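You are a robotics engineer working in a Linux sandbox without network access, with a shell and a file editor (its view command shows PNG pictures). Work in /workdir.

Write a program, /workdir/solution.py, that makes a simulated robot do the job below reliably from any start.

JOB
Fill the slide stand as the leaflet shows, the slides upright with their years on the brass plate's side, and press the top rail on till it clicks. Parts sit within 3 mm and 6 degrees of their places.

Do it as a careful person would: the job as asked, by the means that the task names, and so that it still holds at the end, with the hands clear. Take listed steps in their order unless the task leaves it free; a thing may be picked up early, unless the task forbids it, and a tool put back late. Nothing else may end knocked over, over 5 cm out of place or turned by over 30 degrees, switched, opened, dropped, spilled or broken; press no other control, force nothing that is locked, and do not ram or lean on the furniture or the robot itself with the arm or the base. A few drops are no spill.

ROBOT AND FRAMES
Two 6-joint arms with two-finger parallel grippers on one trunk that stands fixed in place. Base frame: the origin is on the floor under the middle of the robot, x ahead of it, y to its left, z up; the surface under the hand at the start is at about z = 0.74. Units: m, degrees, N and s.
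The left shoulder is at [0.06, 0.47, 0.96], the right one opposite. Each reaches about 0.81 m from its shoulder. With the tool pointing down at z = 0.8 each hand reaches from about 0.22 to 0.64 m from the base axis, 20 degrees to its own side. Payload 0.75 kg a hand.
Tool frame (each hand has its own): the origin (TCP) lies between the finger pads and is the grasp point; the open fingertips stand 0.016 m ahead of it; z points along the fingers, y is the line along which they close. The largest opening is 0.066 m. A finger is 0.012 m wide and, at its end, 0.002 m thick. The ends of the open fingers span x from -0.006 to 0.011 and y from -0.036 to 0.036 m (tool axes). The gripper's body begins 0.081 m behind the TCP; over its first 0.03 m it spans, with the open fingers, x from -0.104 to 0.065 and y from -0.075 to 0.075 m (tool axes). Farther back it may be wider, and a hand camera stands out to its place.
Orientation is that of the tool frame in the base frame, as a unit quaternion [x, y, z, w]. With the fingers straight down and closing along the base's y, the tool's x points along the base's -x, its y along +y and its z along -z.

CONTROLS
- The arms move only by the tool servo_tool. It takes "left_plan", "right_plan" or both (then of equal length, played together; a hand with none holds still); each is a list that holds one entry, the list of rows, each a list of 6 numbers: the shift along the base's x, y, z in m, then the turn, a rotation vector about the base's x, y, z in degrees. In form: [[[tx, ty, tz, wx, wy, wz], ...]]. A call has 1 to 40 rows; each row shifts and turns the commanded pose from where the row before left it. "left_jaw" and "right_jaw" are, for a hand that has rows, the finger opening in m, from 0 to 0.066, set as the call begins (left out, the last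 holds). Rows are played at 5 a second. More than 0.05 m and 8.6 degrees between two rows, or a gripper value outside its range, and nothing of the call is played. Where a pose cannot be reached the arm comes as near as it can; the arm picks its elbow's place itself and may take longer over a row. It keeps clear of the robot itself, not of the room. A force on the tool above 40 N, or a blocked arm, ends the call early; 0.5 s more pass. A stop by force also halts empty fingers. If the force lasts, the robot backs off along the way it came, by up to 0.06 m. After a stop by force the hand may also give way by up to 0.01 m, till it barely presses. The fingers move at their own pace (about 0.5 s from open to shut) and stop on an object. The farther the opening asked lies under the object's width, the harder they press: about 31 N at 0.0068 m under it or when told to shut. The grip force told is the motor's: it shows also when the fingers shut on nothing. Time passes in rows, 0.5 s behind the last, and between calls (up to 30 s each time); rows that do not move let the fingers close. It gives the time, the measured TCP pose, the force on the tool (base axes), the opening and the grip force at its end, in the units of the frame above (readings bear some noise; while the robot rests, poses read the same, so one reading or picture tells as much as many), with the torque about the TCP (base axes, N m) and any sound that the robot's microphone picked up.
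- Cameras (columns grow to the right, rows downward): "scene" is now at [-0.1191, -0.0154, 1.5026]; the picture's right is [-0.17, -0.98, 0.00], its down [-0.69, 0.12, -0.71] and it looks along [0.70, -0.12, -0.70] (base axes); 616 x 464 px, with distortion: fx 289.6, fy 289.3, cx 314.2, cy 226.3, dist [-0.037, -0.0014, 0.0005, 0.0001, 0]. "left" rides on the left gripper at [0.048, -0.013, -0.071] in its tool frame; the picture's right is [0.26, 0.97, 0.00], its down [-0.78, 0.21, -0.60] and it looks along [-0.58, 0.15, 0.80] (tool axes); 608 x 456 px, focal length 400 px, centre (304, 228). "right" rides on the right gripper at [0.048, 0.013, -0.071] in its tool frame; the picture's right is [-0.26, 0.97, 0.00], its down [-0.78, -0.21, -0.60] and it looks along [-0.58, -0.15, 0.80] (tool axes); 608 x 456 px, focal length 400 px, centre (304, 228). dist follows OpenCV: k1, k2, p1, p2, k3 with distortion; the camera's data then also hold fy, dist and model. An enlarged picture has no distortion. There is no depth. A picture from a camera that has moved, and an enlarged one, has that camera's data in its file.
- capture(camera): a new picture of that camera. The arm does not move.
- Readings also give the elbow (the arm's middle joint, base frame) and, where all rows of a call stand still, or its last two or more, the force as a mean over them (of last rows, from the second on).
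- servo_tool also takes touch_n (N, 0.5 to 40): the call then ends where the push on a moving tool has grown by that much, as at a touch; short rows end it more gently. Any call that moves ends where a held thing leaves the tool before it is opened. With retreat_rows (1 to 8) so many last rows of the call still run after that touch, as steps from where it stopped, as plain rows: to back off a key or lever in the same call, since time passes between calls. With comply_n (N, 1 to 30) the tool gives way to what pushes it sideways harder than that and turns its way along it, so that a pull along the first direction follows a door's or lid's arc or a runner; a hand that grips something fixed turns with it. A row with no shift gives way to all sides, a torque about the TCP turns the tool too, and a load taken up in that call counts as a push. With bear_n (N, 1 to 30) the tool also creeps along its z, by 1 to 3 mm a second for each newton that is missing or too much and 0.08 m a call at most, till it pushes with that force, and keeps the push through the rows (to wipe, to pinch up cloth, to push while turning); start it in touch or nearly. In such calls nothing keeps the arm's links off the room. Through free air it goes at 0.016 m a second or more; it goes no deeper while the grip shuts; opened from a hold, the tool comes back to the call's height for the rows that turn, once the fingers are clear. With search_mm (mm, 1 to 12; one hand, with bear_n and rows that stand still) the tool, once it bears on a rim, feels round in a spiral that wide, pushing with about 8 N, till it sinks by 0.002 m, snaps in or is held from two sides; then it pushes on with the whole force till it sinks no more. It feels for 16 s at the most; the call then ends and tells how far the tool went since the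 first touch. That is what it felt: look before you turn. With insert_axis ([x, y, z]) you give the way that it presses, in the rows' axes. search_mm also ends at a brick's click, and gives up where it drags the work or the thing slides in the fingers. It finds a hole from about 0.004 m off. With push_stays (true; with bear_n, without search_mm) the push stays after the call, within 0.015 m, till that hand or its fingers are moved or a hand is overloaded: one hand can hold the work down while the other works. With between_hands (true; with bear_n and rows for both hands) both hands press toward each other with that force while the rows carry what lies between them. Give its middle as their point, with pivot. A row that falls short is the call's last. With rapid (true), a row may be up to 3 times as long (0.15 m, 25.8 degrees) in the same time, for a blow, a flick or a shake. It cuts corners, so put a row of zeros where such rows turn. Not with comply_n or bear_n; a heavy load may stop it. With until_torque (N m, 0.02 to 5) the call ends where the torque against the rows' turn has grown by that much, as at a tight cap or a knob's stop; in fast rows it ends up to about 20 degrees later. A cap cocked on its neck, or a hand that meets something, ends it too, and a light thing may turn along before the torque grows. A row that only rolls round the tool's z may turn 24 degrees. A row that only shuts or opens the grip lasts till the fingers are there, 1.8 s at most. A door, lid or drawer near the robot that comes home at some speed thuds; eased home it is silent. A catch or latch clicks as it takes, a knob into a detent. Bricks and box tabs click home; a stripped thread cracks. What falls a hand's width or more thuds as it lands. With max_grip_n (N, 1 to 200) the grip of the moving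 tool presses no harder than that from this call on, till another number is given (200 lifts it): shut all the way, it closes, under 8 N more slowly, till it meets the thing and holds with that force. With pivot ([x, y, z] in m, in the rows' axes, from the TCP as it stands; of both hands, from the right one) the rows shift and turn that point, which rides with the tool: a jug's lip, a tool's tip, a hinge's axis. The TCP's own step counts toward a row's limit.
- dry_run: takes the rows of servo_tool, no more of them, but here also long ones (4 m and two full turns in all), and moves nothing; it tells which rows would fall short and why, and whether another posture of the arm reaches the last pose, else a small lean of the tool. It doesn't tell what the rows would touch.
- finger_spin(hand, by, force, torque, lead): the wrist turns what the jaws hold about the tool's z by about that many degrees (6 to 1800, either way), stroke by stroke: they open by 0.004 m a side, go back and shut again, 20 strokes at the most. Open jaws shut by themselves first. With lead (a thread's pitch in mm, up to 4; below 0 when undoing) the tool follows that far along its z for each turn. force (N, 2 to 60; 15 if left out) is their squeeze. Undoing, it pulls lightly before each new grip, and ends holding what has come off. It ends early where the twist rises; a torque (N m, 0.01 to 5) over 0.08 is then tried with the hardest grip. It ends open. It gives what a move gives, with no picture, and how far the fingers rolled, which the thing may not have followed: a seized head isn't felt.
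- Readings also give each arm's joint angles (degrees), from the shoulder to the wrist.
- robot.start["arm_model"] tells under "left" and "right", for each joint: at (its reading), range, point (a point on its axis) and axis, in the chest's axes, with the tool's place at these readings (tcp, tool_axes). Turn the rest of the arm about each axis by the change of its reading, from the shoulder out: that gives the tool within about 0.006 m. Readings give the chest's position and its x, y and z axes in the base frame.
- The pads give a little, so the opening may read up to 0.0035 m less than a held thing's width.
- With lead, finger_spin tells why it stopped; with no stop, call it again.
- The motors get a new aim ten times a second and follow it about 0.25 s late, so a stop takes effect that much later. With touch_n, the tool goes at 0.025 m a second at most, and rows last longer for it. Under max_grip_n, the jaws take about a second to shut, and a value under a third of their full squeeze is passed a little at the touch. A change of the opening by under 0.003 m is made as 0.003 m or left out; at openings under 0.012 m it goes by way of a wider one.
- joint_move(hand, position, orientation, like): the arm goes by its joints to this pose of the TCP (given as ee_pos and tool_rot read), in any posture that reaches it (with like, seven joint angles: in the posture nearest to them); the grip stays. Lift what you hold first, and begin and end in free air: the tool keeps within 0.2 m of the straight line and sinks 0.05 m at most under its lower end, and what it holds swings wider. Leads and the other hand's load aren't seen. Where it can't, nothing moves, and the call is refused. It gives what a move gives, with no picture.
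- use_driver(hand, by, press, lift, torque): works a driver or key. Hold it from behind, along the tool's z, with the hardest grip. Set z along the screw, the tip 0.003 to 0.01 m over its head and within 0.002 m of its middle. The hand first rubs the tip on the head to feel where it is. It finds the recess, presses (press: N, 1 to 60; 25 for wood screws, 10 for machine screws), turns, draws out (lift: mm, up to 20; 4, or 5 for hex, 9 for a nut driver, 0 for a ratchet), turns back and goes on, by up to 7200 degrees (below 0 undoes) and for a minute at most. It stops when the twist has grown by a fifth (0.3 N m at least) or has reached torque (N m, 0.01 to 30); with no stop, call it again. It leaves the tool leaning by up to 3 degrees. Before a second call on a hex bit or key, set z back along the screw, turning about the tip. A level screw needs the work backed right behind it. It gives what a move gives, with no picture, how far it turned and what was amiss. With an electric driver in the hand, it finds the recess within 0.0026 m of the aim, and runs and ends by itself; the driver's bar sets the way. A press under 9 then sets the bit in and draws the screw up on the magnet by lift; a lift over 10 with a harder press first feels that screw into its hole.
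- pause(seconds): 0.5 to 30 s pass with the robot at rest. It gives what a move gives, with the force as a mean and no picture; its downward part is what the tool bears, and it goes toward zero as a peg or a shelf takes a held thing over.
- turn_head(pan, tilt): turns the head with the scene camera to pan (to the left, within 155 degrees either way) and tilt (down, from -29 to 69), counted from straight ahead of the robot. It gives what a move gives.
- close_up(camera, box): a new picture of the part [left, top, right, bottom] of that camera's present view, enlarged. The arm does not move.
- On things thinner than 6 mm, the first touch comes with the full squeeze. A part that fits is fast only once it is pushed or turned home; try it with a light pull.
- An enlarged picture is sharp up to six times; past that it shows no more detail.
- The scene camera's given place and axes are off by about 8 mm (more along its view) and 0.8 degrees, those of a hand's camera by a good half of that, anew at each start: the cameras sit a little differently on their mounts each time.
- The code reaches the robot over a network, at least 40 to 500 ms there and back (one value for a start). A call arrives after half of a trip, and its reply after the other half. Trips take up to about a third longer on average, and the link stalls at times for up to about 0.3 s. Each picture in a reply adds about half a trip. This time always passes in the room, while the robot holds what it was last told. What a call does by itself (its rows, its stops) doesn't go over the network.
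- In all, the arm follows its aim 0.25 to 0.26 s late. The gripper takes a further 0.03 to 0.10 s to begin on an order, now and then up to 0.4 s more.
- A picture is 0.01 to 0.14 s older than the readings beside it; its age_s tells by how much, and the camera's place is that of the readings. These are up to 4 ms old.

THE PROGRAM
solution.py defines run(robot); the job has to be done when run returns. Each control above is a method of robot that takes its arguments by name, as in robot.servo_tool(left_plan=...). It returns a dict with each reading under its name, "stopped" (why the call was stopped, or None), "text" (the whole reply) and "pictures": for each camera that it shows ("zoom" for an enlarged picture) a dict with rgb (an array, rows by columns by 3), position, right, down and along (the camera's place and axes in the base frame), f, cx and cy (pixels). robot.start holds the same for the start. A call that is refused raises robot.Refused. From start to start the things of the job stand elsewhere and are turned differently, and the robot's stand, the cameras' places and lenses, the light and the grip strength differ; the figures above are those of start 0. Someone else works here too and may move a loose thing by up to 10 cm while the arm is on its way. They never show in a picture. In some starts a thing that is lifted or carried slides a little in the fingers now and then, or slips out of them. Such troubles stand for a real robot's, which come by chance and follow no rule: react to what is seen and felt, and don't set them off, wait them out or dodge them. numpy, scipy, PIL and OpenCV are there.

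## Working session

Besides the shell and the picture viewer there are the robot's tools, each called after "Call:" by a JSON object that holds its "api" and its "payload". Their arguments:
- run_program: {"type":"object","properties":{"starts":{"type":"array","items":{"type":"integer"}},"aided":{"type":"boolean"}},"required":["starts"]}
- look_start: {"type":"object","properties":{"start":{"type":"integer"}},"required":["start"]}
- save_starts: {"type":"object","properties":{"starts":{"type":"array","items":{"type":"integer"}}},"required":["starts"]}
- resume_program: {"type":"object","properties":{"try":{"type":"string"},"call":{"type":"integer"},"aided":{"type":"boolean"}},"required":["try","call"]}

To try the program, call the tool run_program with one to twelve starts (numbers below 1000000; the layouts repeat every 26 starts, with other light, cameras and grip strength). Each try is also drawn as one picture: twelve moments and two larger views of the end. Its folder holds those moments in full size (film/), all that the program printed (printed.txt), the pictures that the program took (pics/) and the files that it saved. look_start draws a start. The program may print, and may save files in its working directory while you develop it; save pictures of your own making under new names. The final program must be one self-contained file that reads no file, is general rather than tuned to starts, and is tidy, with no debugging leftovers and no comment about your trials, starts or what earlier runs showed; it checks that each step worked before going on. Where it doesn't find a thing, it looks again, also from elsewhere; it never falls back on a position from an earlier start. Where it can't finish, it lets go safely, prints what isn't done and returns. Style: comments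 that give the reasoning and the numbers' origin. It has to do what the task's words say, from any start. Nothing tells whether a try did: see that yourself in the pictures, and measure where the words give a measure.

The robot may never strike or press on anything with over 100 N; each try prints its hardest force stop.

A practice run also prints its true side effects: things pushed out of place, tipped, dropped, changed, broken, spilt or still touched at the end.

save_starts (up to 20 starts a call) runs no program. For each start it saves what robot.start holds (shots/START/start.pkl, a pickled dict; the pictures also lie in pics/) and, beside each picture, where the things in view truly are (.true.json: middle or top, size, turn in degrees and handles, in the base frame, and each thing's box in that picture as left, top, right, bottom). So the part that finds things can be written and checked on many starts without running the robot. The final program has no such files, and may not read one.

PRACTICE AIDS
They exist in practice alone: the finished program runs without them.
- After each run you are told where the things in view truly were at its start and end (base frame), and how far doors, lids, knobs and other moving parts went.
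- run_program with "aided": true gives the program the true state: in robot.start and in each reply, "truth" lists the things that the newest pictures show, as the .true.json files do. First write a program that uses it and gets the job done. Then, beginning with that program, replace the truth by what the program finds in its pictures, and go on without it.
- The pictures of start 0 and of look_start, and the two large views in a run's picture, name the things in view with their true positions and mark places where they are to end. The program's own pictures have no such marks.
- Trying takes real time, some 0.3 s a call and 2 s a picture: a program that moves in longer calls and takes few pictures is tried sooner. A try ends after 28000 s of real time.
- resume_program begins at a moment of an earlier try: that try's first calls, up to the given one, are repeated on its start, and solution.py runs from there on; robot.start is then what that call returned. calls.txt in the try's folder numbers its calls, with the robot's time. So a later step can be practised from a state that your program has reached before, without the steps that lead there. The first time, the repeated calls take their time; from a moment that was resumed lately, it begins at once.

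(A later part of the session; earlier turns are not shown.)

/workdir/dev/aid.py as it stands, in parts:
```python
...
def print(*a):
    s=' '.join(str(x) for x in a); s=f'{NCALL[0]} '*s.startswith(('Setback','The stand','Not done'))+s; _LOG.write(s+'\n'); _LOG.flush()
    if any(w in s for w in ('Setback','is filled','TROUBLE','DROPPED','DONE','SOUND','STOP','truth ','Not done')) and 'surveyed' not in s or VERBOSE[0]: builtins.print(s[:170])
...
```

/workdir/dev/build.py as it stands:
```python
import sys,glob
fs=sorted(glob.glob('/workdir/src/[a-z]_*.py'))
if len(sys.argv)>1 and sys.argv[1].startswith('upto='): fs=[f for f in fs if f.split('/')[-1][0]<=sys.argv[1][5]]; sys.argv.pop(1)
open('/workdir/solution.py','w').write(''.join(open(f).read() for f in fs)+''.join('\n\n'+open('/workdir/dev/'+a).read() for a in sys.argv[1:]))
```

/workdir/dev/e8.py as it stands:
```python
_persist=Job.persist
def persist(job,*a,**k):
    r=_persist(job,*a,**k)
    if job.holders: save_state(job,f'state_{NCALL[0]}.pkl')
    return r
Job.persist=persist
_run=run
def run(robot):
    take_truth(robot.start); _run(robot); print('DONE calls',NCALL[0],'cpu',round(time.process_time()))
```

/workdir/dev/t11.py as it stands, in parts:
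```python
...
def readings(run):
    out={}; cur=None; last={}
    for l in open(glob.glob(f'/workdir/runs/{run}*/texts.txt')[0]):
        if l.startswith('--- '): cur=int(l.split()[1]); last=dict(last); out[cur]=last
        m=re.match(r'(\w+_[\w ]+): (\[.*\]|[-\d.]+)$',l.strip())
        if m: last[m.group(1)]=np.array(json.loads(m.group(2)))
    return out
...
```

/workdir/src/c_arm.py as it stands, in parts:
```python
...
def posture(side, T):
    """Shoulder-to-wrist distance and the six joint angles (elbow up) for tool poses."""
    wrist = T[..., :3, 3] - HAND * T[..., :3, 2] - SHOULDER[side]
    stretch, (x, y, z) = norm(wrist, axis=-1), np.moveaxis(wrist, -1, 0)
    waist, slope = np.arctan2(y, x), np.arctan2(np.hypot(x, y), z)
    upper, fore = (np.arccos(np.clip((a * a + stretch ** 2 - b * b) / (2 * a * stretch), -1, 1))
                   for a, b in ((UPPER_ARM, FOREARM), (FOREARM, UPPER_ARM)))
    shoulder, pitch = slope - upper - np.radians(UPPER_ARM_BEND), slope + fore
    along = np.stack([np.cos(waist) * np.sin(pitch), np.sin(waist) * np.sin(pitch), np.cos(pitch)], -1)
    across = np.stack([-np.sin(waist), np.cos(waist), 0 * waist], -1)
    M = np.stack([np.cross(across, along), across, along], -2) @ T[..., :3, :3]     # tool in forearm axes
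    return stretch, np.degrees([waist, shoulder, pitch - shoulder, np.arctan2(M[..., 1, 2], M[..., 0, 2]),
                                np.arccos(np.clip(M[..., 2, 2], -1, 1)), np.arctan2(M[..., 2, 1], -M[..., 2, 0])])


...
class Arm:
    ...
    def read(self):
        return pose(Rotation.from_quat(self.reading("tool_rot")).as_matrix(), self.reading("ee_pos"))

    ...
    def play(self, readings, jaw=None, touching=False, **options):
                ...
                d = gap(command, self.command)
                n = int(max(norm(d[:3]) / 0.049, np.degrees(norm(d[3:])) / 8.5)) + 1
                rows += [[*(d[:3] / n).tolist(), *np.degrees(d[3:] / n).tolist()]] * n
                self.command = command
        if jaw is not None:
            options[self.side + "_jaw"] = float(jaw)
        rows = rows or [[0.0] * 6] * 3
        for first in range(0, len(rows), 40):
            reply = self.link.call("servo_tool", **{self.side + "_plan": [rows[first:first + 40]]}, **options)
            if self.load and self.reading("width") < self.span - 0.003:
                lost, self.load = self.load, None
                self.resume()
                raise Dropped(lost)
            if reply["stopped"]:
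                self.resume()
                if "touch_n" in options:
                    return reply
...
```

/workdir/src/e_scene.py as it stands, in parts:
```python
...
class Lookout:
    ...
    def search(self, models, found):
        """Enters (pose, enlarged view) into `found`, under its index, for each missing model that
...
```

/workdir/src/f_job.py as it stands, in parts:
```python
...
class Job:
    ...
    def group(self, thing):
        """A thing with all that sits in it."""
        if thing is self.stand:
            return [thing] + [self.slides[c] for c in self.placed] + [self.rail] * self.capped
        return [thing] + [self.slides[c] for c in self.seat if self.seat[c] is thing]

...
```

Call:
{"api": "run_program", "payload": {"starts": [21,10,12,2,23], "aided": true}}

```text
start 21: the program ran to its end; ended at 99 s after 53 calls; force stops 0; side effects: none; picture: runs/032_start21/film.png
truly, at the start (base frame, m): slide stand middle [0.401, -0.015, 0.806], turned -7.0 degrees; red framed slide middle [0.514, -0.287, 0.773], turned -125.0 degrees; yellow framed slide middle [0.546, 0.248, 0.773], turned -63.0 degrees; blue framed slide middle [0.466, 0.251, 0.773], turned -63.0 degrees; green framed slide middle [0.593, -0.296, 0.773], turned -125.0 degrees; white framed slide middle [0.557, -0.225, 0.773], turned -125.0 degrees; purple framed slide middle [0.5, 0.183, 0.773], turned -63.0 degrees; top rail middle [0.601, 0.012, 0.749], turned 106.0 degrees; slide holder middle [0.514, 0.232, 0.749], turned -63.0 degrees; slide holder middle [0.564, -0.276, 0.749], turned -125.0 degrees
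truly, at the end (base frame, m): slide stand middle [0.349, 0.033, 0.806], turned 11.0 degrees; red framed slide middle [0.514, -0.287, 0.773], turned -125.0 degrees; yellow framed slide middle [0.546, 0.248, 0.773], turned -63.0 degrees; blue framed slide middle [0.466, 0.251, 0.773], turned -63.0 degrees; green framed slide middle [0.593, -0.296, 0.773], turned -125.0 degrees; white framed slide middle [0.557, -0.225, 0.773], turned -125.0 degrees; purple framed slide middle [0.5, 0.183, 0.773], turned -63.0 degrees; top rail middle [0.636, 0.0, 0.749], turned 67.0 degrees; slide holder middle [0.514, 0.232, 0.749], turned -63.0 degrees
   truth before [0.601, 0.012, 0.749] 106.0 plan [ 0.6404 -0.0119] 66 from [0.6083 0.0096] 106
   truth width 0.0208
   truth after [0.636, 0.0, 0.749] 67.0 0
DONE

start 10: the program ran to its end; ended at 114 s after 62 calls; force stops 0; side effects: none; picture: runs/032_start10/film.png
truly, at the start (base frame, m): slide stand middle [0.381, -0.19, 0.806], turned 83.0 degrees; red framed slide middle [0.484, -0.312, 0.773], turned -90.0 degrees; yellow framed slide middle [0.557, 0.28, 0.773], turned -53.0 degrees; blue framed slide middle [0.478, 0.268, 0.773], turned -53.0 degrees; green framed slide middle [0.554, -0.274, 0.773], turned -90.0 degrees; white framed slide middle [0.484, -0.236, 0.773], turned -90.0 degrees; purple framed slide middle [0.524, 0.207, 0.773], turned -53.0 degrees; top rail middle [0.63, -0.221, 0.749], turned -75.0 degrees; slide holder middle [0.519, -0.274, 0.749], turned -90.0 degrees; slide holder middle [0.529, 0.259, 0.749], turned -53.0 degrees
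truly, at the end (base frame, m): slide stand middle [0.303, -0.034, 0.806], turned 80.0 degrees; red framed slide middle [0.484, -0.312, 0.773], turned -90.0 degrees; yellow framed slide middle [0.557, 0.28, 0.773], turned -53.0 degrees; blue framed slide middle [0.478, 0.268, 0.773], turned -53.0 degrees; green framed slide middle [0.554, -0.274, 0.773], turned -90.0 degrees; white framed slide middle [0.484, -0.236, 0.773], turned -90.0 degrees; purple framed slide middle [0.524, 0.207, 0.773], turned -53.0 degrees; top rail middle [0.635, -0.224, 0.749], turned -55.0 degrees; slide holder middle [0.519, -0.274, 0.749], turned -90.0 degrees
   truth before [0.63, -0.221, 0.749] -75.0 plan [ 0.6401 -0.2112] 125 from [ 0.6387 -0.2082] 105
   truth width 0.0203
   truth after [0.635, -0.224, 0.749] -55.0 0
DONE

start 12: the program ran to its end; ended at 113 s after 51 calls; force stops 0; side effects: none; picture: runs/032_start12/film.png
truly, at the start (base frame, m): slide stand middle [0.379, 0.036, 0.806], turned 85.0 degrees; red framed slide middle [0.584, -0.28, 0.773], turned -71.0 degrees; yellow framed slide middle [0.597, 0.213, 0.773], turned -120.0 degrees; blue framed slide middle [0.556, 0.281, 0.773], turned -120.0 degrees; green framed slide middle [0.638, -0.221, 0.773], turned -71.0 degrees; white framed slide middle [0.56, -0.208, 0.773], turned -71.0 degrees; purple framed slide middle [0.518, 0.215, 0.773], turned -120.0 degrees; top rail middle [0.553, -0.026, 0.749], turned 75.0 degrees; slide holder middle [0.605, -0.232, 0.749], turned -71.0 degrees
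truly, at the end (base frame, m): slide stand middle [0.289, 0.013, 0.806], turned 88.0 degrees; red framed slide middle [0.584, -0.28, 0.773], turned -71.0 degrees; yellow framed slide middle [0.597, 0.213, 0.773], turned -120.0 degrees; blue framed slide middle [0.556, 0.281, 0.773], turned -120.0 degrees; green framed slide middle [0.638, -0.221, 0.773], turned -71.0 degrees; white framed slide middle [0.56, -0.208, 0.773], turned -71.0 degrees; purple framed slide middle [0.518, 0.215, 0.773], turned -120.0 degrees; top rail middle [0.508, -0.039, 0.749], turned 95.0 degrees
   truth before [0.553, -0.026, 0.749] 75.0 plan [ 0.5124 -0.0403] 96 from [ 0.5651 -0.0242] 76
   truth width 0.0198
   truth after [0.508, -0.039, 0.749] 95.0 0
DONE

start 2: the program ran to its end; ended at 77 s after 53 calls; force stops 0; side effects: none; picture: runs/032_start2/film.png
truly, at the start (base frame, m): slide stand middle [0.428, 0.104, 0.806], turned -118.0 degrees; red framed slide middle [0.413, -0.228, 0.773], turned -102.0 degrees; yellow framed slide middle [0.456, 0.337, 0.773], turned -122.0 degrees; blue framed slide middle [0.416, 0.407, 0.773], turned -122.0 degrees; green framed slide middle [0.49, -0.206, 0.773], turned -102.0 degrees; white framed slide middle [0.43, -0.154, 0.773], turned -102.0 degrees; purple framed slide middle [0.376, 0.342, 0.773], turned -122.0 degrees; top rail middle [0.58, 0.005, 0.749], turned -76.0 degrees; slide holder middle [0.426, 0.356, 0.749], turned -122.0 degrees; slide holder middle [0.456, -0.199, 0.749], turned -102.0 degrees
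truly, at the end (base frame, m): slide stand middle [0.335, 0.091, 0.806], turned -53.0 degrees; red framed slide middle [0.413, -0.228, 0.773], turned -102.0 degrees; yellow framed slide middle [0.456, 0.337, 0.773], turned -122.0 degrees; blue framed slide middle [0.416, 0.407, 0.773], turned -122.0 degrees; green framed slide middle [0.49, -0.206, 0.773], turned -102.0 degrees; white framed slide middle [0.43, -0.154, 0.773], turned -102.0 degrees; purple framed slide middle [0.376, 0.342, 0.773], turned -122.0 degrees; top rail middle [0.584, 0.033, 0.749], turned -55.0 degrees; slide holder middle [0.426, 0.356, 0.749], turned -122.0 degrees; slide holder middle [0.456, -0.199, 0.749], turned -102.0 degrees
   truth before [0.58, 0.005, 0.749] -76.0 plan [0.5902 0.0402] 124 from [0.588  0.0103] 104
   truth width 0.0199
   truth after [0.584, 0.033, 0.749] -55.0 0
DONE

start 23: the program ran to its end; ended at 183 s after 93 calls; force stops 0; side effects: none; picture: runs/032_start23/film.png
truly, at the start (base frame, m): slide stand middle [0.427, -0.034, 0.806], turned -74.0 degrees; red framed slide middle [0.488, -0.377, 0.773], turned -67.0 degrees; yellow framed slide middle [0.482, 0.198, 0.773], turned -126.0 degrees; blue framed slide middle [0.448, 0.27, 0.773], turned -126.0 degrees; green framed slide middle [0.538, -0.314, 0.773], turned -67.0 degrees; white framed slide middle [0.459, -0.306, 0.773], turned -67.0 degrees; purple framed slide middle [0.403, 0.208, 0.773], turned -126.0 degrees; top rail middle [0.673, -0.304, 0.749], turned 85.0 degrees; slide holder middle [0.454, 0.218, 0.749], turned -126.0 degrees; slide holder middle [0.506, -0.328, 0.749], turned -67.0 degrees
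truly, at the end (base frame, m): slide stand middle [0.346, -0.063, 0.806], turned -180.0 degrees; red framed slide middle [0.488, -0.377, 0.773], turned -67.0 degrees; yellow framed slide middle [0.482, 0.198, 0.773], turned -126.0 degrees; blue framed slide middle [0.448, 0.27, 0.773], turned -126.0 degrees; green framed slide middle [0.538, -0.314, 0.773], turned -67.0 degrees; white framed slide middle [0.459, -0.306, 0.773], turned -67.0 degrees; purple framed slide middle [0.403, 0.208, 0.773], turned -126.0 degrees; top rail middle [0.653, -0.306, 0.749], turned 80.0 degrees; slide holder middle [0.506, -0.328, 0.749], turned -67.0 degrees; slide holder middle [0.454, 0.218, 0.749], turned -126.0 degrees
   truth before [0.673, -0.304, 0.749] 85.0 plan [ 0.6068 -0.3177] 104 from [ 0.6663 -0.3117] 84
59 Setback: the grip on the rail failed.
   truth before [0.667, -0.301, 0.749] 99.0 plan [ 0.644  -0.3153] 79 from [ 0.6605 -0.309 ] 99
   truth width 0.0198
   truth after [0.653, -0.306, 0.749] 80.0 0
DONE
```

```bash
cd /workdir; python3 dev/build.py aid.py e8.py
```

```text
(no output)
```

Call:
{"api": "run_program", "payload": {"starts": [125,126,127,130,131,132,133,134,135,136,137,138], "aided": true}}

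```text
start 125: the program ran to its end; ended at 710 s after 333 calls; force stops 0; side effects: none; picture: runs/033_start125/film.png
truly, at the start (base frame, m): slide stand middle [0.401, -0.015, 0.806], turned -7.0 degrees; red framed slide middle [0.514, -0.287, 0.773], turned -125.0 degrees; yellow framed slide middle [0.546, 0.248, 0.773], turned -63.0 degrees; blue framed slide middle [0.466, 0.251, 0.773], turned -63.0 degrees; green framed slide middle [0.593, -0.296, 0.773], turned -125.0 degrees; white framed slide middle [0.557, -0.225, 0.773], turned -125.0 degrees; purple framed slide middle [0.5, 0.183, 0.773], turned -63.0 degrees; top rail middle [0.601, 0.012, 0.749], turned 106.0 degrees; slide holder middle [0.514, 0.232, 0.749], turned -63.0 degrees; slide holder middle [0.564, -0.276, 0.749], turned -125.0 degrees
truly, at the end (base frame, m): slide stand middle [0.409, -0.002, 0.806], turned -6.0 degrees; top rail middle [0.409, -0.002, 0.875], turned 174.0 degrees; slide holder middle [0.513, 0.232, 0.749], turned -63.0 degrees; slide holder middle [0.565, -0.276, 0.749], turned -125.0 degrees
164 Setback: the grip on the rail failed.
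201 Setback: the grip on the rail failed.
226 Setback: the grip on the rail failed.
261 Setback: the grip on the rail failed.
   SOUND 312 heard: snap
333 The stand is filled and the rail has clicked on.
DONE calls 333 cpu 267

start 126: the program ran to its end; ended at 509 s after 256 calls; force stops 0; side effects: none; picture: runs/033_start126/film.png
truly, at the start (base frame, m): slide stand middle [0.565, -0.107, 0.806], turned -61.0 degrees; red framed slide middle [0.539, -0.403, 0.773], turned -106.0 degrees; yellow framed slide middle [0.602, 0.221, 0.773], turned -85.0 degrees; blue framed slide middle [0.529, 0.253, 0.773], turned -85.0 degrees; green framed slide middle [0.616, -0.386, 0.773], turned -106.0 degrees; white framed slide middle [0.56, -0.33, 0.773], turned -106.0 degrees; purple framed slide middle [0.535, 0.177, 0.773], turned -85.0 degrees; top rail middle [0.36, -0.088, 0.749], turned 115.0 degrees; slide holder middle [0.567, 0.218, 0.749], turned -85.0 degrees; slide holder middle [0.583, -0.376, 0.749], turned -106.0 degrees
truly, at the end (base frame, m): slide stand middle [0.556, -0.113, 0.806], turned -73.0 degrees; red framed slide middle [0.539, -0.057, 0.787], turned -74.0 degrees; yellow framed slide middle [0.556, -0.113, 0.787], turned -73.0 degrees; blue framed slide middle [0.573, -0.17, 0.787], turned -73.0 degrees; green framed slide middle [0.539, -0.056, 0.837], turned -73.0 degrees; white framed slide middle [0.556, -0.112, 0.837], turned -74.0 degrees; purple framed slide middle [0.573, -0.17, 0.837], turned -73.0 degrees; top rail middle [0.556, -0.113, 0.875], turned 106.0 degrees
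   SOUND 236 heard: snap
256 The stand is filled and the rail has clicked on.
DONE calls 256 cpu 75

start 127: the program ran to its end; ended at 535 s after 268 calls; force stops 0; side effects: none; picture: runs/033_start127/film.png
truly, at the start (base frame, m): slide stand middle [0.427, -0.034, 0.806], turned -74.0 degrees; red framed slide middle [0.488, -0.377, 0.773], turned -67.0 degrees; yellow framed slide middle [0.482, 0.198, 0.773], turned -126.0 degrees; blue framed slide middle [0.448, 0.27, 0.773], turned -126.0 degrees; green framed slide middle [0.538, -0.314, 0.773], turned -67.0 degrees; white framed slide middle [0.459, -0.306, 0.773], turned -67.0 degrees; purple framed slide middle [0.403, 0.208, 0.773], turned -126.0 degrees; top rail middle [0.673, -0.304, 0.749], turned 85.0 degrees; slide holder middle [0.454, 0.218, 0.749], turned -126.0 degrees; slide holder middle [0.506, -0.328, 0.749], turned -67.0 degrees
truly, at the end (base frame, m): slide stand middle [0.426, -0.046, 0.806], turned -77.0 degrees; red framed slide middle [0.414, 0.012, 0.787], turned -78.0 degrees; yellow framed slide middle [0.426, -0.046, 0.787], turned -78.0 degrees; blue framed slide middle [0.439, -0.103, 0.787], turned -77.0 degrees; green framed slide middle [0.414, 0.012, 0.837], turned -77.0 degrees; white framed slide middle [0.426, -0.046, 0.837], turned -77.0 degrees; purple framed slide middle [0.439, -0.104, 0.837], turned -77.0 degrees; top rail middle [0.426, -0.046, 0.875], turned 102.0 degrees; slide holder middle [0.504, -0.328, 0.749], turned -67.0 degrees; slide holder middle [0.451, 0.22, 0.749], turned -126.0 degrees
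   SOUND 107 heard: thud
   SOUND 233 heard: snap
268 The stand is filled and the rail has clicked on.
DONE calls 268 cpu 95

start 130: the program ran to its end; ended at 492 s after 279 calls; force stops 0; side effects: none; picture: runs/033_start130/film.png
truly, at the start (base frame, m): slide stand middle [0.588, -0.123, 0.806], turned -40.0 degrees; red framed slide middle [0.524, -0.38, 0.773], turned -111.0 degrees; yellow framed slide middle [0.466, 0.135, 0.773], turned -123.0 degrees; blue framed slide middle [0.428, 0.205, 0.773], turned -123.0 degrees; green framed slide middle [0.603, -0.37, 0.773], turned -111.0 degrees; white framed slide middle [0.552, -0.309, 0.773], turned -111.0 degrees; purple framed slide middle [0.387, 0.141, 0.773], turned -123.0 degrees; top rail middle [0.351, -0.113, 0.749], turned 37.0 degrees; slide holder middle [0.571, -0.357, 0.749], turned -111.0 degrees; slide holder middle [0.437, 0.154, 0.749], turned -123.0 degrees
truly, at the end (base frame, m): slide stand middle [0.575, -0.13, 0.806], turned -44.0 degrees; red framed slide middle [0.533, -0.089, 0.787], turned -44.0 degrees; yellow framed slide middle [0.574, -0.13, 0.787], turned -44.0 degrees; blue framed slide middle [0.617, -0.172, 0.787], turned -45.0 degrees; green framed slide middle [0.533, -0.088, 0.837], turned -44.0 degrees; white framed slide middle [0.575, -0.13, 0.837], turned -44.0 degrees; purple framed slide middle [0.616, -0.171, 0.837], turned -45.0 degrees; top rail middle [0.575, -0.13, 0.875], turned 136.0 degrees; slide holder middle [0.57, -0.357, 0.749], turned -111.0 degrees
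   SOUND 83 heard: thud
   SOUND 126 heard: thud
   SOUND 228 heard: snap
279 The stand is filled and the rail has clicked on.
DONE calls 279 cpu 98

start 131: the program ran to its end; ended at 496 s after 303 calls; force stops 0; side effects: none; picture: runs/033_start131/film.png
truly, at the start (base frame, m): slide stand middle [0.542, -0.006, 0.806], turned 40.0 degrees; red framed slide middle [0.502, -0.353, 0.773], turned -102.0 degrees; yellow framed slide middle [0.557, 0.221, 0.773], turned -118.0 degrees; blue framed slide middle [0.513, 0.287, 0.773], turned -118.0 degrees; green framed slide middle [0.579, -0.33, 0.773], turned -102.0 degrees; white framed slide middle [0.518, -0.278, 0.773], turned -102.0 degrees; purple framed slide middle [0.478, 0.22, 0.773], turned -118.0 degrees; top rail middle [0.357, 0.14, 0.749], turned -105.0 degrees; slide holder middle [0.544, -0.323, 0.749], turned -102.0 degrees; slide holder middle [0.526, 0.237, 0.749], turned -118.0 degrees; slide leaflet middle [0.783, -0.127, 0.873], turned -92.0 degrees
truly, at the end (base frame, m): slide stand middle [0.545, -0.006, 0.806], turned 37.0 degrees; red framed slide middle [0.497, -0.041, 0.787], turned 37.0 degrees; yellow framed slide middle [0.545, -0.006, 0.787], turned 37.0 degrees; blue framed slide middle [0.592, 0.029, 0.787], turned 37.0 degrees; green framed slide middle [0.498, -0.041, 0.837], turned 37.0 degrees; white framed slide middle [0.544, -0.005, 0.837], turned 37.0 degrees; purple framed slide middle [0.592, 0.03, 0.837], turned 37.0 degrees; top rail middle [0.545, -0.006, 0.875], turned 37.0 degrees; slide holder middle [0.544, -0.323, 0.749], turned -102.0 degrees; slide holder middle [0.526, 0.238, 0.749], turned -118.0 degrees
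   SOUND 283 heard: snap
303 The stand is filled and the rail has clicked on.
DONE calls 303 cpu 104

start 132: the program ran to its end; ended at 527 s after 266 calls; force stops 0; side effects: none; picture: runs/033_start132/film.png
truly, at the start (base frame, m): slide stand middle [0.428, 0.104, 0.806], turned -118.0 degrees; red framed slide middle [0.413, -0.228, 0.773], turned -102.0 degrees; yellow framed slide middle [0.456, 0.337, 0.773], turned -122.0 degrees; blue framed slide middle [0.416, 0.407, 0.773], turned -122.0 degrees; green framed slide middle [0.49, -0.206, 0.773], turned -102.0 degrees; white framed slide middle [0.43, -0.154, 0.773], turned -102.0 degrees; purple framed slide middle [0.376, 0.342, 0.773], turned -122.0 degrees; top rail middle [0.58, 0.005, 0.749], turned -76.0 degrees; slide holder middle [0.456, -0.199, 0.749], turned -102.0 degrees; slide holder middle [0.426, 0.356, 0.749], turned -122.0 degrees
truly, at the end (base frame, m): slide stand middle [0.433, 0.103, 0.806], turned -115.0 degrees; red framed slide middle [0.457, 0.156, 0.787], turned -115.0 degrees; yellow framed slide middle [0.433, 0.103, 0.787], turned -115.0 degrees; blue framed slide middle [0.408, 0.049, 0.787], turned -115.0 degrees; green framed slide middle [0.457, 0.156, 0.837], turned -115.0 degrees; white framed slide middle [0.433, 0.102, 0.837], turned -115.0 degrees; purple framed slide middle [0.408, 0.05, 0.837], turned -115.0 degrees; top rail middle [0.433, 0.103, 0.875], turned -115.0 degrees; slide holder middle [0.426, 0.356, 0.749], turned -122.0 degrees; slide holder middle [0.457, -0.199, 0.749], turned -102.0 degrees
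   SOUND 87 heard: thud
   SOUND 245 heard: snap
266 The stand is filled and the rail has clicked on.
DONE calls 266 cpu 79

start 133: the program ran to its end; ended at 522 s after 279 calls; force stops 0; side effects: none; picture: runs/033_start133/film.png
truly, at the start (base frame, m): slide stand middle [0.356, -0.142, 0.806], turned 109.0 degrees; red framed slide middle [0.565, -0.216, 0.773], turned -98.0 degrees; yellow framed slide middle [0.556, 0.316, 0.773], turned -71.0 degrees; blue framed slide middle [0.477, 0.329, 0.773], turned -71.0 degrees; green framed slide middle [0.64, -0.188, 0.773], turned -98.0 degrees; white framed slide middle [0.576, -0.141, 0.773], turned -98.0 degrees; purple framed slide middle [0.502, 0.257, 0.773], turned -71.0 degrees; top rail middle [0.374, 0.203, 0.749], turned -97.0 degrees
truly, at the end (base frame, m): slide stand middle [0.343, -0.13, 0.806], turned 103.0 degrees; red framed slide middle [0.357, -0.188, 0.787], turned 103.0 degrees; yellow framed slide middle [0.343, -0.13, 0.787], turned 103.0 degrees; blue framed slide middle [0.33, -0.072, 0.787], turned 103.0 degrees; green framed slide middle [0.357, -0.187, 0.837], turned 103.0 degrees; white framed slide middle [0.344, -0.129, 0.837], turned 103.0 degrees; purple framed slide middle [0.33, -0.072, 0.837], turned 103.0 degrees; top rail middle [0.343, -0.13, 0.875], turned -77.0 degrees; slide holder middle [0.522, 0.305, 0.749], turned -70.0 degrees
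   SOUND 71 heard: thud
220 Setback: the rail is not seen over the stand.
   SOUND 258 heard: snap
279 The stand is filled and the rail has clicked on.
DONE calls 279 cpu 98

start 134: the program ran to its end; ended at 494 s after 293 calls; force stops 1, the hardest at 40 N; side effects: none; picture: runs/033_start134/film.png
truly, at the start (base frame, m): slide stand middle [0.553, 0.075, 0.806], turned -93.0 degrees; red framed slide middle [0.541, -0.193, 0.773], turned -90.0 degrees; yellow framed slide middle [0.631, 0.322, 0.773], turned -86.0 degrees; blue framed slide middle [0.558, 0.354, 0.773], turned -86.0 degrees; green framed slide middle [0.611, -0.155, 0.773], turned -90.0 degrees; white framed slide middle [0.541, -0.117, 0.773], turned -90.0 degrees; purple framed slide middle [0.564, 0.279, 0.773], turned -86.0 degrees; top rail middle [0.398, 0.179, 0.749], turned 142.0 degrees; slide holder middle [0.596, 0.319, 0.749], turned -86.0 degrees; slide holder middle [0.576, -0.155, 0.749], turned -90.0 degrees
truly, at the end (base frame, m): slide stand middle [0.541, 0.084, 0.806], turned -91.0 degrees; red framed slide middle [0.542, 0.143, 0.787], turned -91.0 degrees; yellow framed slide middle [0.541, 0.084, 0.787], turned -91.0 degrees; blue framed slide middle [0.54, 0.024, 0.787], turned -91.0 degrees; green framed slide middle [0.542, 0.143, 0.837], turned -91.0 degrees; white framed slide middle [0.541, 0.084, 0.837], turned -91.0 degrees; purple framed slide middle [0.54, 0.024, 0.837], turned -91.0 degrees; top rail middle [0.541, 0.084, 0.875], turned 89.0 degrees
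   STOP 68 stopped in row 6 (left hand): the force on the tool passed its limit at 40 N (the readings are from after the stop); the commanded pose is now the measured one
68 Setback: the left arm was stopped: stopped in row 6 (left hand): the force on the tool passed its limit at 40 N (the readings are from after the stop); the commanded p
   SOUND 172 heard: thud
   SOUND 273 heard: snap
293 The stand is filled and the rail has clicked on.
DONE calls 293 cpu 100

start 135: the program ran to its end; ended at 445 s after 262 calls; force stops 0; side effects: none; picture: runs/033_start135/film.png
truly, at the start (base frame, m): slide stand middle [0.549, -0.02, 0.806], turned 46.0 degrees; red framed slide middle [0.47, -0.307, 0.773], turned -104.0 degrees; yellow framed slide middle [0.614, 0.254, 0.773], turned -58.0 degrees; blue framed slide middle [0.534, 0.249, 0.773], turned -58.0 degrees; green framed slide middle [0.547, -0.287, 0.773], turned -104.0 degrees; white framed slide middle [0.489, -0.233, 0.773], turned -104.0 degrees; purple framed slide middle [0.574, 0.185, 0.773], turned -58.0 degrees; top rail middle [0.383, 0.199, 0.749], turned 103.0 degrees; slide holder middle [0.513, -0.279, 0.749], turned -104.0 degrees; slide holder middle [0.584, 0.235, 0.749], turned -58.0 degrees
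truly, at the end (base frame, m): slide stand middle [0.535, -0.012, 0.806], turned 43.0 degrees; red framed slide middle [0.491, -0.052, 0.787], turned 43.0 degrees; yellow framed slide middle [0.535, -0.011, 0.787], turned 43.0 degrees; blue framed slide middle [0.578, 0.029, 0.787], turned 43.0 degrees; green framed slide middle [0.492, -0.052, 0.837], turned 43.0 degrees; white framed slide middle [0.535, -0.012, 0.837], turned 43.0 degrees; purple framed slide middle [0.578, 0.029, 0.837], turned 43.0 degrees; top rail middle [0.535, -0.012, 0.875], turned 43.0 degrees; slide holder middle [0.514, -0.279, 0.749], turned -104.0 degrees
   SOUND 94 heard: thud
   SOUND 227 heard: snap
262 The stand is filled and the rail has clicked on.
DONE calls 262 cpu 86

start 136: the program ran to its end; ended at 827 s after 416 calls; force stops 0; side effects: none; picture: runs/033_start136/film.png
truly, at the start (base frame, m): slide stand middle [0.576, 0.092, 0.806], turned -68.0 degrees; red framed slide middle [0.471, -0.197, 0.773], turned -126.0 degrees; yellow framed slide middle [0.564, 0.328, 0.773], turned -115.0 degrees; blue framed slide middle [0.517, 0.392, 0.773], turned -115.0 degrees; green framed slide middle [0.55, -0.208, 0.773], turned -126.0 degrees; white framed slide middle [0.516, -0.135, 0.773], turned -126.0 degrees; purple framed slide middle [0.485, 0.323, 0.773], turned -115.0 degrees; top rail middle [0.314, 0.004, 0.749], turned 84.0 degrees; slide holder middle [0.532, 0.343, 0.749], turned -115.0 degrees; slide holder middle [0.522, -0.187, 0.749], turned -126.0 degrees
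truly, at the end (base frame, m): slide stand middle [0.582, 0.103, 0.806], turned -66.0 degrees; red framed slide middle [0.557, 0.158, 0.787], turned -66.0 degrees; yellow framed slide middle [0.582, 0.104, 0.787], turned -66.0 degrees; blue framed slide middle [0.606, 0.05, 0.787], turned -66.0 degrees; green framed slide middle [0.557, 0.157, 0.837], turned -66.0 degrees; white framed slide middle [0.582, 0.103, 0.837], turned -66.0 degrees; purple framed slide middle [0.606, 0.05, 0.837], turned -66.0 degrees; top rail middle [0.582, 0.103, 0.875], turned 114.0 degrees; slide holder middle [0.53, 0.343, 0.749], turned -115.0 degrees
   SOUND 102 heard: thud
   SOUND 204 heard: thud
   STOP 204 stopped in row 10 (left hand): the held thing left the tool; the commanded pose is now the measured one
204 Setback: the rail slipped out of the fingers.
   SOUND 395 heard: snap
416 The stand is filled and the rail has clicked on.
DONE calls 416 cpu 119

start 137: the program ran to its end; ended at 483 s after 277 calls; force stops 0; side effects: none; picture: runs/033_start137/film.png
truly, at the start (base frame, m): slide stand middle [0.576, 0.053, 0.806], turned -107.0 degrees; red framed slide middle [0.456, -0.248, 0.773], turned -59.0 degrees; yellow framed slide middle [0.575, 0.318, 0.773], turned -112.0 degrees; blue framed slide middle [0.525, 0.38, 0.773], turned -112.0 degrees; green framed slide middle [0.497, -0.18, 0.773], turned -59.0 degrees; white framed slide middle [0.417, -0.183, 0.773], turned -59.0 degrees; purple framed slide middle [0.496, 0.309, 0.773], turned -112.0 degrees; top rail middle [0.391, 0.167, 0.749], turned 114.0 degrees; slide holder middle [0.543, 0.332, 0.749], turned -112.0 degrees; slide holder middle [0.467, -0.198,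 0.749], turned -59.0 degrees; slide leaflet middle [0.812, 0.165, 0.873], turned -100.0 degrees
truly, at the end (base frame, m): slide stand middle [0.583, 0.059, 0.806], turned -91.0 degrees; red framed slide middle [0.584, 0.118, 0.787], turned -91.0 degrees; yellow framed slide middle [0.583, 0.06, 0.787], turned -91.0 degrees; blue framed slide middle [0.582, 0.001, 0.787], turned -91.0 degrees; green framed slide middle [0.584, 0.118, 0.837], turned -91.0 degrees; white framed slide middle [0.583, 0.06, 0.837], turned -91.0 degrees; purple framed slide middle [0.582, 0.0, 0.837], turned -90.0 degrees; top rail middle [0.583, 0.059, 0.875], turned 89.0 degrees; slide holder middle [0.539, 0.333, 0.749], turned -112.0 degrees; slide holder middle [0.465, -0.199, 0.749], turned -59.0 degrees
   SOUND 86 heard: thud
   SOUND 227 heard: snap
277 The stand is filled and the rail has clicked on.
DONE calls 277 cpu 87

start 138: the program ran to its end; ended at 556 s after 276 calls; force stops 1, the hardest at 40 N; side effects: none; picture: runs/033_start138/film.png
truly, at the start (base frame, m): slide stand middle [0.575, 0.033, 0.806], turned 87.0 degrees; red framed slide middle [0.476, -0.296, 0.773], turned -112.0 degrees; yellow framed slide middle [0.569, 0.28, 0.773], turned -84.0 degrees; blue framed slide middle [0.496, 0.311, 0.773], turned -84.0 degrees; green framed slide middle [0.555, -0.287, 0.773], turned -112.0 degrees; white framed slide middle [0.505, -0.226, 0.773], turned -112.0 degrees; purple framed slide middle [0.503, 0.235, 0.773], turned -84.0 degrees; top rail middle [0.363, -0.028, 0.749], turned -51.0 degrees; slide holder middle [0.534, 0.277, 0.749], turned -84.0 degrees; slide holder middle [0.523, -0.274, 0.749], turned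 -112.0 degrees
truly, at the end (base frame, m): slide stand middle [0.563, 0.032, 0.806], turned 74.0 degrees; red framed slide middle [0.546, -0.025, 0.787], turned 74.0 degrees; yellow framed slide middle [0.563, 0.032, 0.787], turned 74.0 degrees; blue framed slide middle [0.579, 0.088, 0.787], turned 74.0 degrees; green framed slide middle [0.546, -0.025, 0.837], turned 74.0 degrees; white framed slide middle [0.562, 0.032, 0.837], turned 74.0 degrees; purple framed slide middle [0.578, 0.089, 0.837], turned 74.0 degrees; top rail middle [0.563, 0.032, 0.875], turned -106.0 degrees; slide holder middle [0.532, 0.276, 0.749], turned -84.0 degrees; slide holder middle [0.523, -0.274, 0.749], turned -112.0 degrees
   STOP 42 stopped in row 6 (left hand): the force on the tool passed its limit at 40 N (the readings are from after the stop); the commanded pose is now the measured one
42 Setback: the left arm was stopped: stopped in row 6 (left hand): the force on the tool passed its limit at 40 N (the readings are from after the stop); the commanded p
   SOUND 122 heard: thud
   SOUND 241 heard: snap
276 The stand is filled and the rail has clicked on.
DONE calls 276 cpu 98
```

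```bash
cd /workdir; cat > dev/lg.sh <<'E'
#!/bin/bash
# lg.sh RUN from to : log lines between call numbers
awk -v a=$2 -v b=$3 '{n=$1+0; if($1=="STOP"||$1=="SOUND") n=$2+0; if(n>=a&&n<=b) print}' /workdir/runs/$1*/log.txt | grep -v " survey " | cut -c1-${4:-200}
E
cat > dev/tx.py <<'E'
import sys,glob,re
# tx.py RUN from to : one line per call
run,a,b=sys.argv[1],int(sys.argv[2]),int(sys.argv[3])
for blk in open(glob.glob(f'/workdir/runs/{run}*/texts.txt')[0]).read().split('--- ')[1:]:
    n=int(blk.split()[0])
    if a<=n<=b and 'servo_tool' in blk.split('\n')[0]:
        s='left' if 'left_plan' in blk.split('\n')[0] else 'right'
        g=lambda k:re.search(f'{s}_{k}: (.*)',blk).group(1)
        extra=[l[:90] for l in blk.split('\n')[1:] if l and not re.match('left_|right_|time_s|chest|head pan|stops so',l)]
        print(n,blk.split('\n')[0].split('servo_tool')[1].replace("'",''),g('ee_pos'),'F',g('force'),'w',g('width'),g('joint angles') if len(sys.argv)>4 else '',*extra)
E
chmod +x dev/lg.sh; dev/lg.sh 033_start134 45 80; python3 dev/tx.py 033_start134 60 70 j; dev/lg.sh 033_start138 30 55;  python3 dev/tx.py 033_start138 36 44 j
```

```text
 56 ov23 locate stand 1.00/26 [-2.2 -0.9  0.3 -0.3  1.2 -1.5]
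 59 surveyed stand [0.556 0.07 ] -93 holder [0.605 0.296] -87 holder [ 0.578 -0.161] -90 rail [0.385 0.277] 178 | truth stand [0.553 0.075] -93 rail [0.383 0.281] 178
 59 shove stand left x -0.03 z-axis [ 0.    0.26 -0.97] y-axis [ 1. -0.  0.] 12/12 [0.5556 0.0698] -93 -> [0.3906 0.1148] -26
 61 ov25 locate stand 0.90/363 [-3.5 -4.5  0.4 -1.   0.2 -1.3]
 63 ov26 locate stand 0.90/363 [-0.3 -0.  -0.3  0.  -0.1  0.4]
   STOP 68 stopped in row 6 (left hand): the force on the tool passed its limit at 40 N (the readings are from after the stop); the commanded pose is now the measured one
68 Setback: the left arm was stopped: stopped in row 6 (left hand): the force on the tool passed its limit at 40 N (the readings are from after the stop); the commanded pose is now the measured one.
 80 ov33 locate stand 1.00/25 [-2.1 -0.9  0.2 -0.5  1.2 -1.3]
60  {left_plan: 27, left_jaw: 0.066} [0.543, 0.1039, 0.9292] F [0.5, -1.3, 4.6] w 0.0659 [39.0, 50.0, 0.0, 36.8, -5.6, 82.2, -139.9] left joints allow a turn about the tool's z of: [30.0, -310.0]
62  {left_plan: 5} [0.5447, 0.1103, 0.89] F [21.1, -17.7, -0.1] w 0.0659 [38.2, 49.4, 0.0, 45.4, -5.1, 74.3, -140.6] left joints allow a turn about the tool's z of: [30.0, -310.0]
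64  {left_plan: 4, left_jaw: 0.042} [0.5484, 0.1118, 0.8575] F [1.9, -2.2, 2.9] w 0.042 [37.8, 51.4, 0.0, 47.7, -5.0, 70.0, -140.5] left joints allow a turn about the tool's z of: [30.0, -310.0]
65  {left_plan: 2, left_jaw: 0.042} [0.5518, 0.1092, 0.8599] F [1.5, -0.6, 2.1] w 0.042 [37.9, 51.6, 0.0, 47.0, -5.4, 69.6, -140.0] left joints allow a turn about the tool's z of: [30.0, -310.0]
66  {left_plan: 2, left_jaw: 0.042} [0.545, 0.1123, 0.8503] F [9.3, -7.0, 2.3] w 0.042 [38.0, 51.6, 0.0, 48.6, -5.2, 69.7, -140.2] left joints allow a turn about the tool's z of: [30.0, -310.0]
67  {left_plan: 3, left_jaw: 0.0} [0.5435, 0.1112, 0.8502] F [-8.6, 6.9, 0.6] w 0.0134 [38.2, 51.6, 0.0, 48.6, -5.2, 69.9, -139.8] left joints allow a turn about the tool's z of: [30.0, -310.0]
68  {left_plan: 26} [0.5397, 0.1155, 0.8499] F [-19.9, 16.9, -2.1] w 0.0134 [38.0, 50.6, 0.0, 50.4, -4.8, 69.7, -139.6] left joints allow a turn about the tool's z of: [30.0, -310.0] stopped in row 6 (left hand): the force on the tool passed its limit at 40 N (the readings
69  {left_plan: 3, left_jaw: 0.045} [0.5414, 0.1141, 0.8531] F [-13.5, 10.6, 0.2] w 0.0454 [38.0, 50.7, 0.0, 49.8, -4.8, 69.8, -140.0] left joints allow a turn about the tool's z of: [30.0, -310.0]
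70  {left_plan: 5} [0.5401, 0.1108, 0.9165] F [8.6, -6.1, -4.8] w 0.0454 [38.4, 47.9, 0.0, 43.0, -4.9, 78.4, -140.6] left joints allow a turn about the tool's z of: [30.0, -310.0]
 35 surveyed stand [0.582 0.043] 88 holder [ 0.533 -0.265] -112 holder [0.537 0.286] -84 rail [ 0.352 -0.104] 169 | truth stand [0.575 0.033] 87 rail [ 0.346 -0.112] -12
 35 shove stand left x 0.03 z-axis [-0.   -0.5  -0.87] y-axis [ 1. -0.  0.] 14/14 [0.5815 0.0433] 88 -> [0.3865 0.0733] 20
 37 ov10 locate stand 0.87/126 [-20.6   6.   -1.5  -3.9  -4.   -3.7]
 39 ov11 locate stand 0.97/258 [-0.6  1.6  4.9  0.3  0.  -2.5]
   STOP 42 stopped in row 6 (left hand): the force on the tool passed its limit at 40 N (the readings are from after the stop); the commanded pose is now the measured one
42 Setback: the left arm was stopped: stopped in row 6 (left hand): the force on the tool passed its limit at 40 N (the readings are from after the stop); the commanded pose is now the measured one.
 50 surveyed stand [0.571 0.045] 84 holder [ 0.533 -0.265] -112 holder [0.537 0.286] -84 rail [ 0.352 -0.104] 169 | truth stand [0.565 0.035] 84 rail [ 0.346 -0.112] -12
 50 shove stand left x 0.03 z-axis [-0.   -0.5  -0.87] y-axis [ 1. -0.  0.] 14/14 [0.5712 0.0454] 84 -> [0.3762 0.0904] 9
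 52 ov16 locate stand 0.96/163 [-0.3  1.3  0.6 -0.1 -0.2 -1.5]
 54 ov17 locate stand 0.95/247 [ 0.2  0.5 -1.2 -0.   0.  -0.4]
36  {left_plan: 16, left_jaw: 0.066} [0.5574, 0.0709, 0.9401] F [4.8, -5.5, 5.3] w 0.0659 [44.7, 46.3, 0.0, 46.0, -21.4, 65.4, 47.4] left joints allow a turn about the tool's z of: [220.0, -120.0]
38  {left_plan: 6} [0.567, 0.0544, 0.8882] F [-6.6, 7.1, 2.7] w 0.0659 [46.5, 53.4, 0.0, 43.7, -27.7, 61.2, 48.2] left joints allow a turn about the tool's z of: [220.0, -120.0]
40  {left_plan: 3, left_jaw: 0.042} [0.571, 0.052, 0.8628] F [-17.1, 16.6, 1.6] w 0.0422 [45.9, 56.1, 0.0, 43.0, -26.5, 59.0, 45.7] left joints allow a turn about the tool's z of: [220.0, -130.0]
41  {left_plan: 3, left_jaw: 0.0} [0.5714, 0.0517, 0.8628] F [-9.4, 8.8, 3.3] w 0.0133 [45.9, 56.1, 0.0, 43.0, -26.4, 58.9, 45.7] left joints allow a turn about the tool's z of: [220.0, -130.0]
42  {left_plan: 30} [0.5647, 0.0539, 0.8633] F [-20.9, 20.2, 0.7] w 0.0137 [45.8, 54.5, 0.0, 45.6, -25.0, 58.4, 42.7] left joints allow a turn about the tool's z of: [220.0, -130.0] stopped in row 6 (left hand): the force on the tool passed its limit at 40 N (the readings
43  {left_plan: 3, left_jaw: 0.045} [0.5678, 0.0539, 0.8649] F [4.3, -4.5, 1.9] w 0.0448 [45.8, 54.6, 0.0, 45.4, -25.9, 58.0, 45.0] left joints allow a turn about the tool's z of: [220.0, -130.0]
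44  {left_plan: 5} [0.5617, 0.0551, 0.9242] F [0.5, 0.8, -7.8] w 0.0448 [46.6, 49.6, 0.0, 44.1, -26.2, 63.1, 45.9] left joints allow a turn about the tool's z of: [220.0, -120.0]
```

```bash
cd /workdir; dev/lg.sh 033_start125 145 290; python3 dev/tx.py 033_start125 155 166
```

```text
147 ov77 held purple 0.83/184 [-0.  -0.   0.   0.  -0.2 -0.1]
147 ov78 locate stand 0.74/543 [-0.2  0.1  0.1  0.   0.   0.1]
147 over [ 1.   0.4  5.7  0.  -0.2  0.1]
149 ov79 held purple 0.81/173 [ 0.   0.  -0.  -0.1 -0.1 -0. ]
149 ov80 locate stand 0.69/509 [-0.2  0.1  1.2 -0.2  0.2 -0.1]
149 in [ -0.7   0.3 -19.8  -0.   -0.7  -0.4]
153 ov81 locate stand 0.92/458 [ 0.   0.5 -0.5 -0.1  0.1  0. ]
153 ov82 seated purple 1.00/57 [-0.3 -0.   0.2  0.3  0.1  0.2]
153 shove rail left x 0.048 z-axis [-0.5   0.   -0.87] y-axis [0. 1. 0.] 4/4 [0.5657 0.0183] 106 -> [0.5657 0.0633] 121
155 ov83 locate rail 1.00/53 [-4.2 -4.  -1.2 -0.  -0.1 -0.6]
157 ov84 locate rail 1.00/70 [ 0.3 -0.3 -0.6  0.  -0.2 -0.1]
162 felt 22.459
164 Setback: the grip on the rail failed.
176 ov91 locate holder 1.00/40 [-0.1 -3.6 -0.  -0.1 -0.4  0.1]
183 ov95 locate holder 0.85/186 [ 2.6 -3.7 -1.7 -0.3  0.2 -0.2]
188 surveyed stand [0.34  0.077] -21 holder [0.479 0.238] -62 holder [ 0.536 -0.273] -125 rail [0.566 0.018] 106 | truth stand [0.373 0.074] -21 rail [0.601 0.012] 106
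188 shove rail left x 0.048 z-axis [-0.5   0.   -0.87] y-axis [0. 1. 0.] 3/3 [0.5657 0.0183] 106 -> [0.5507 0.0483] 113
190 ov99 locate rail 1.00/54 [-0.2  0.2 -1.1  0.  -0.1  0.1]
192 ov100 locate rail 1.00/99 [-0.   0.1 -0.5  0.  -0.1  0.1]
199 felt 19.362
201 Setback: the grip on the rail failed.
211 surveyed stand [0.345 0.08 ] -21 holder [0.479 0.238] -62 holder [ 0.536 -0.273] -125 rail [0.566 0.018] 106 | truth stand [0.373 0.074] -21 rail [0.601 0.012] 106
211 cap left (array([ 0.018, -0.   ,  0.019]), array([-0.5 ,  0.  , -0.87]))
213 ov107 locate rail 0.95/57 [-10.4 -30.5  -1.   -0.   -0.2   1.5]
217 ov108 locate rail 0.75/68 [-0.4 -1.4  0.5  0.  -0.1  0.1]
224 felt 12.234
226 Setback: the grip on the rail failed.
238 ov115 locate holder 1.00/38 [-0.2 -0.2 -0.1  0.5  0.5  0.1]
245 ov119 locate holder 0.85/182 [-0.3 -5.4 -5.5  0.   0.  -0. ]
249 surveyed stand [0.34  0.077] -21 holder [0.478 0.238] -62 holder [ 0.536 -0.273] -125 rail [0.566 0.018] 106 | truth stand [0.373 0.074] -21 rail [0.601 0.012] 106
249 shove rail left x 0.048 z-axis [-0.5   0.   -0.87] y-axis [0. 1. 0.] 3/3 [0.5657 0.0183] 106 -> [0.5507 0.0483] 113
251 ov122 locate rail 1.00/53 [-5.9  0.4 -3.8 -0.  -1.6 -0.1]
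253 ov123 locate rail 1.00/101 [ 1.8 -1.1 -1.9  0.   0.4 -0.1]
259 felt 20.981
261 Setback: the grip on the rail failed.
269 surveyed stand [0.344 0.08 ] -21 holder [0.479 0.238] -62 holder [ 0.536 -0.273] -125 rail [0.565 0.018] 106 | truth stand [0.373 0.074] -21 rail [0.601 0.012] 106
269 cap left (array([ 0.018, -0.   ,  0.019]), array([-0.5 ,  0.  , -0.87]))
271 ov128 locate rail 0.93/57 [-10.4 -30.6  -0.8  -0.   -0.1   1.5]
275 ov129 locate rail 0.76/66 [-8.8 -2.2 -1.4  0.  -0.5  0.2]
282 felt 17.241
289 ov130 locate stand 0.81/436 [27.7  2.7 -4.7 -3.5 -0.3 -0.6]
156  {left_plan: 5} [0.5844, 0.0685, 0.7922] F [-18.8, 11.0, 3.6] w 0.0659  left joints allow a turn about the tool's z of: [300.0, -40.0]
158  {left_plan: 3, left_jaw: 0.066} [0.5873, 0.0583, 0.7804] F [-21.6, 13.6, 2.7] w 0.0659  left joints allow a turn about the tool's z of: [300.0, -40.0]
159  {left_plan: 3} [0.5847, 0.0601, 0.77] F [7.7, -4.2, 1.2] w 0.0659  left joints allow a turn about the tool's z of: [300.0, -40.0]
160  {left_plan: 3} [0.5856, 0.0574, 0.7727] F [-1.1, 0.8, 4.0] w 0.0659  left joints allow a turn about the tool's z of: [300.0, -40.0]
161  {left_plan: 3} [0.5867, 0.0573, 0.7739] F [13.3, -8.0, -5.3] w 0.0659  left joints allow a turn about the tool's z of: [300.0, -40.0]
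162  {left_plan: 3} [0.5876, 0.0562, 0.7762] F [6.6, -3.8, -3.5] w 0.0659  left joints allow a turn about the tool's z of: [300.0, -40.0]
163  {left_plan: 5} [0.583, 0.0597, 0.7743] F [8.9, -5.5, -8.8] w 0.0659  left joints allow a turn about the tool's z of: [300.0, -40.0]
164  {left_plan: 3, left_jaw: 0.0} [0.5839, 0.0603, 0.7759] F [18.1, -10.4, -7.6] w 0.0  left joints allow a turn about the tool's z of: [300.0, -40.0]
165  {left_plan: 3, left_jaw: 0.045} [0.584, 0.0602, 0.7767] F [0.1, 1.6, -7.3] w 0.0451  left joints allow a turn about the tool's z of: [300.0, -40.0]
166  {left_plan: 4} [0.5836, 0.0722, 0.8134] F [23.5, -15.5, -5.8] w 0.0451  left joints allow a turn about the tool's z of: [300.0, -40.0]
```

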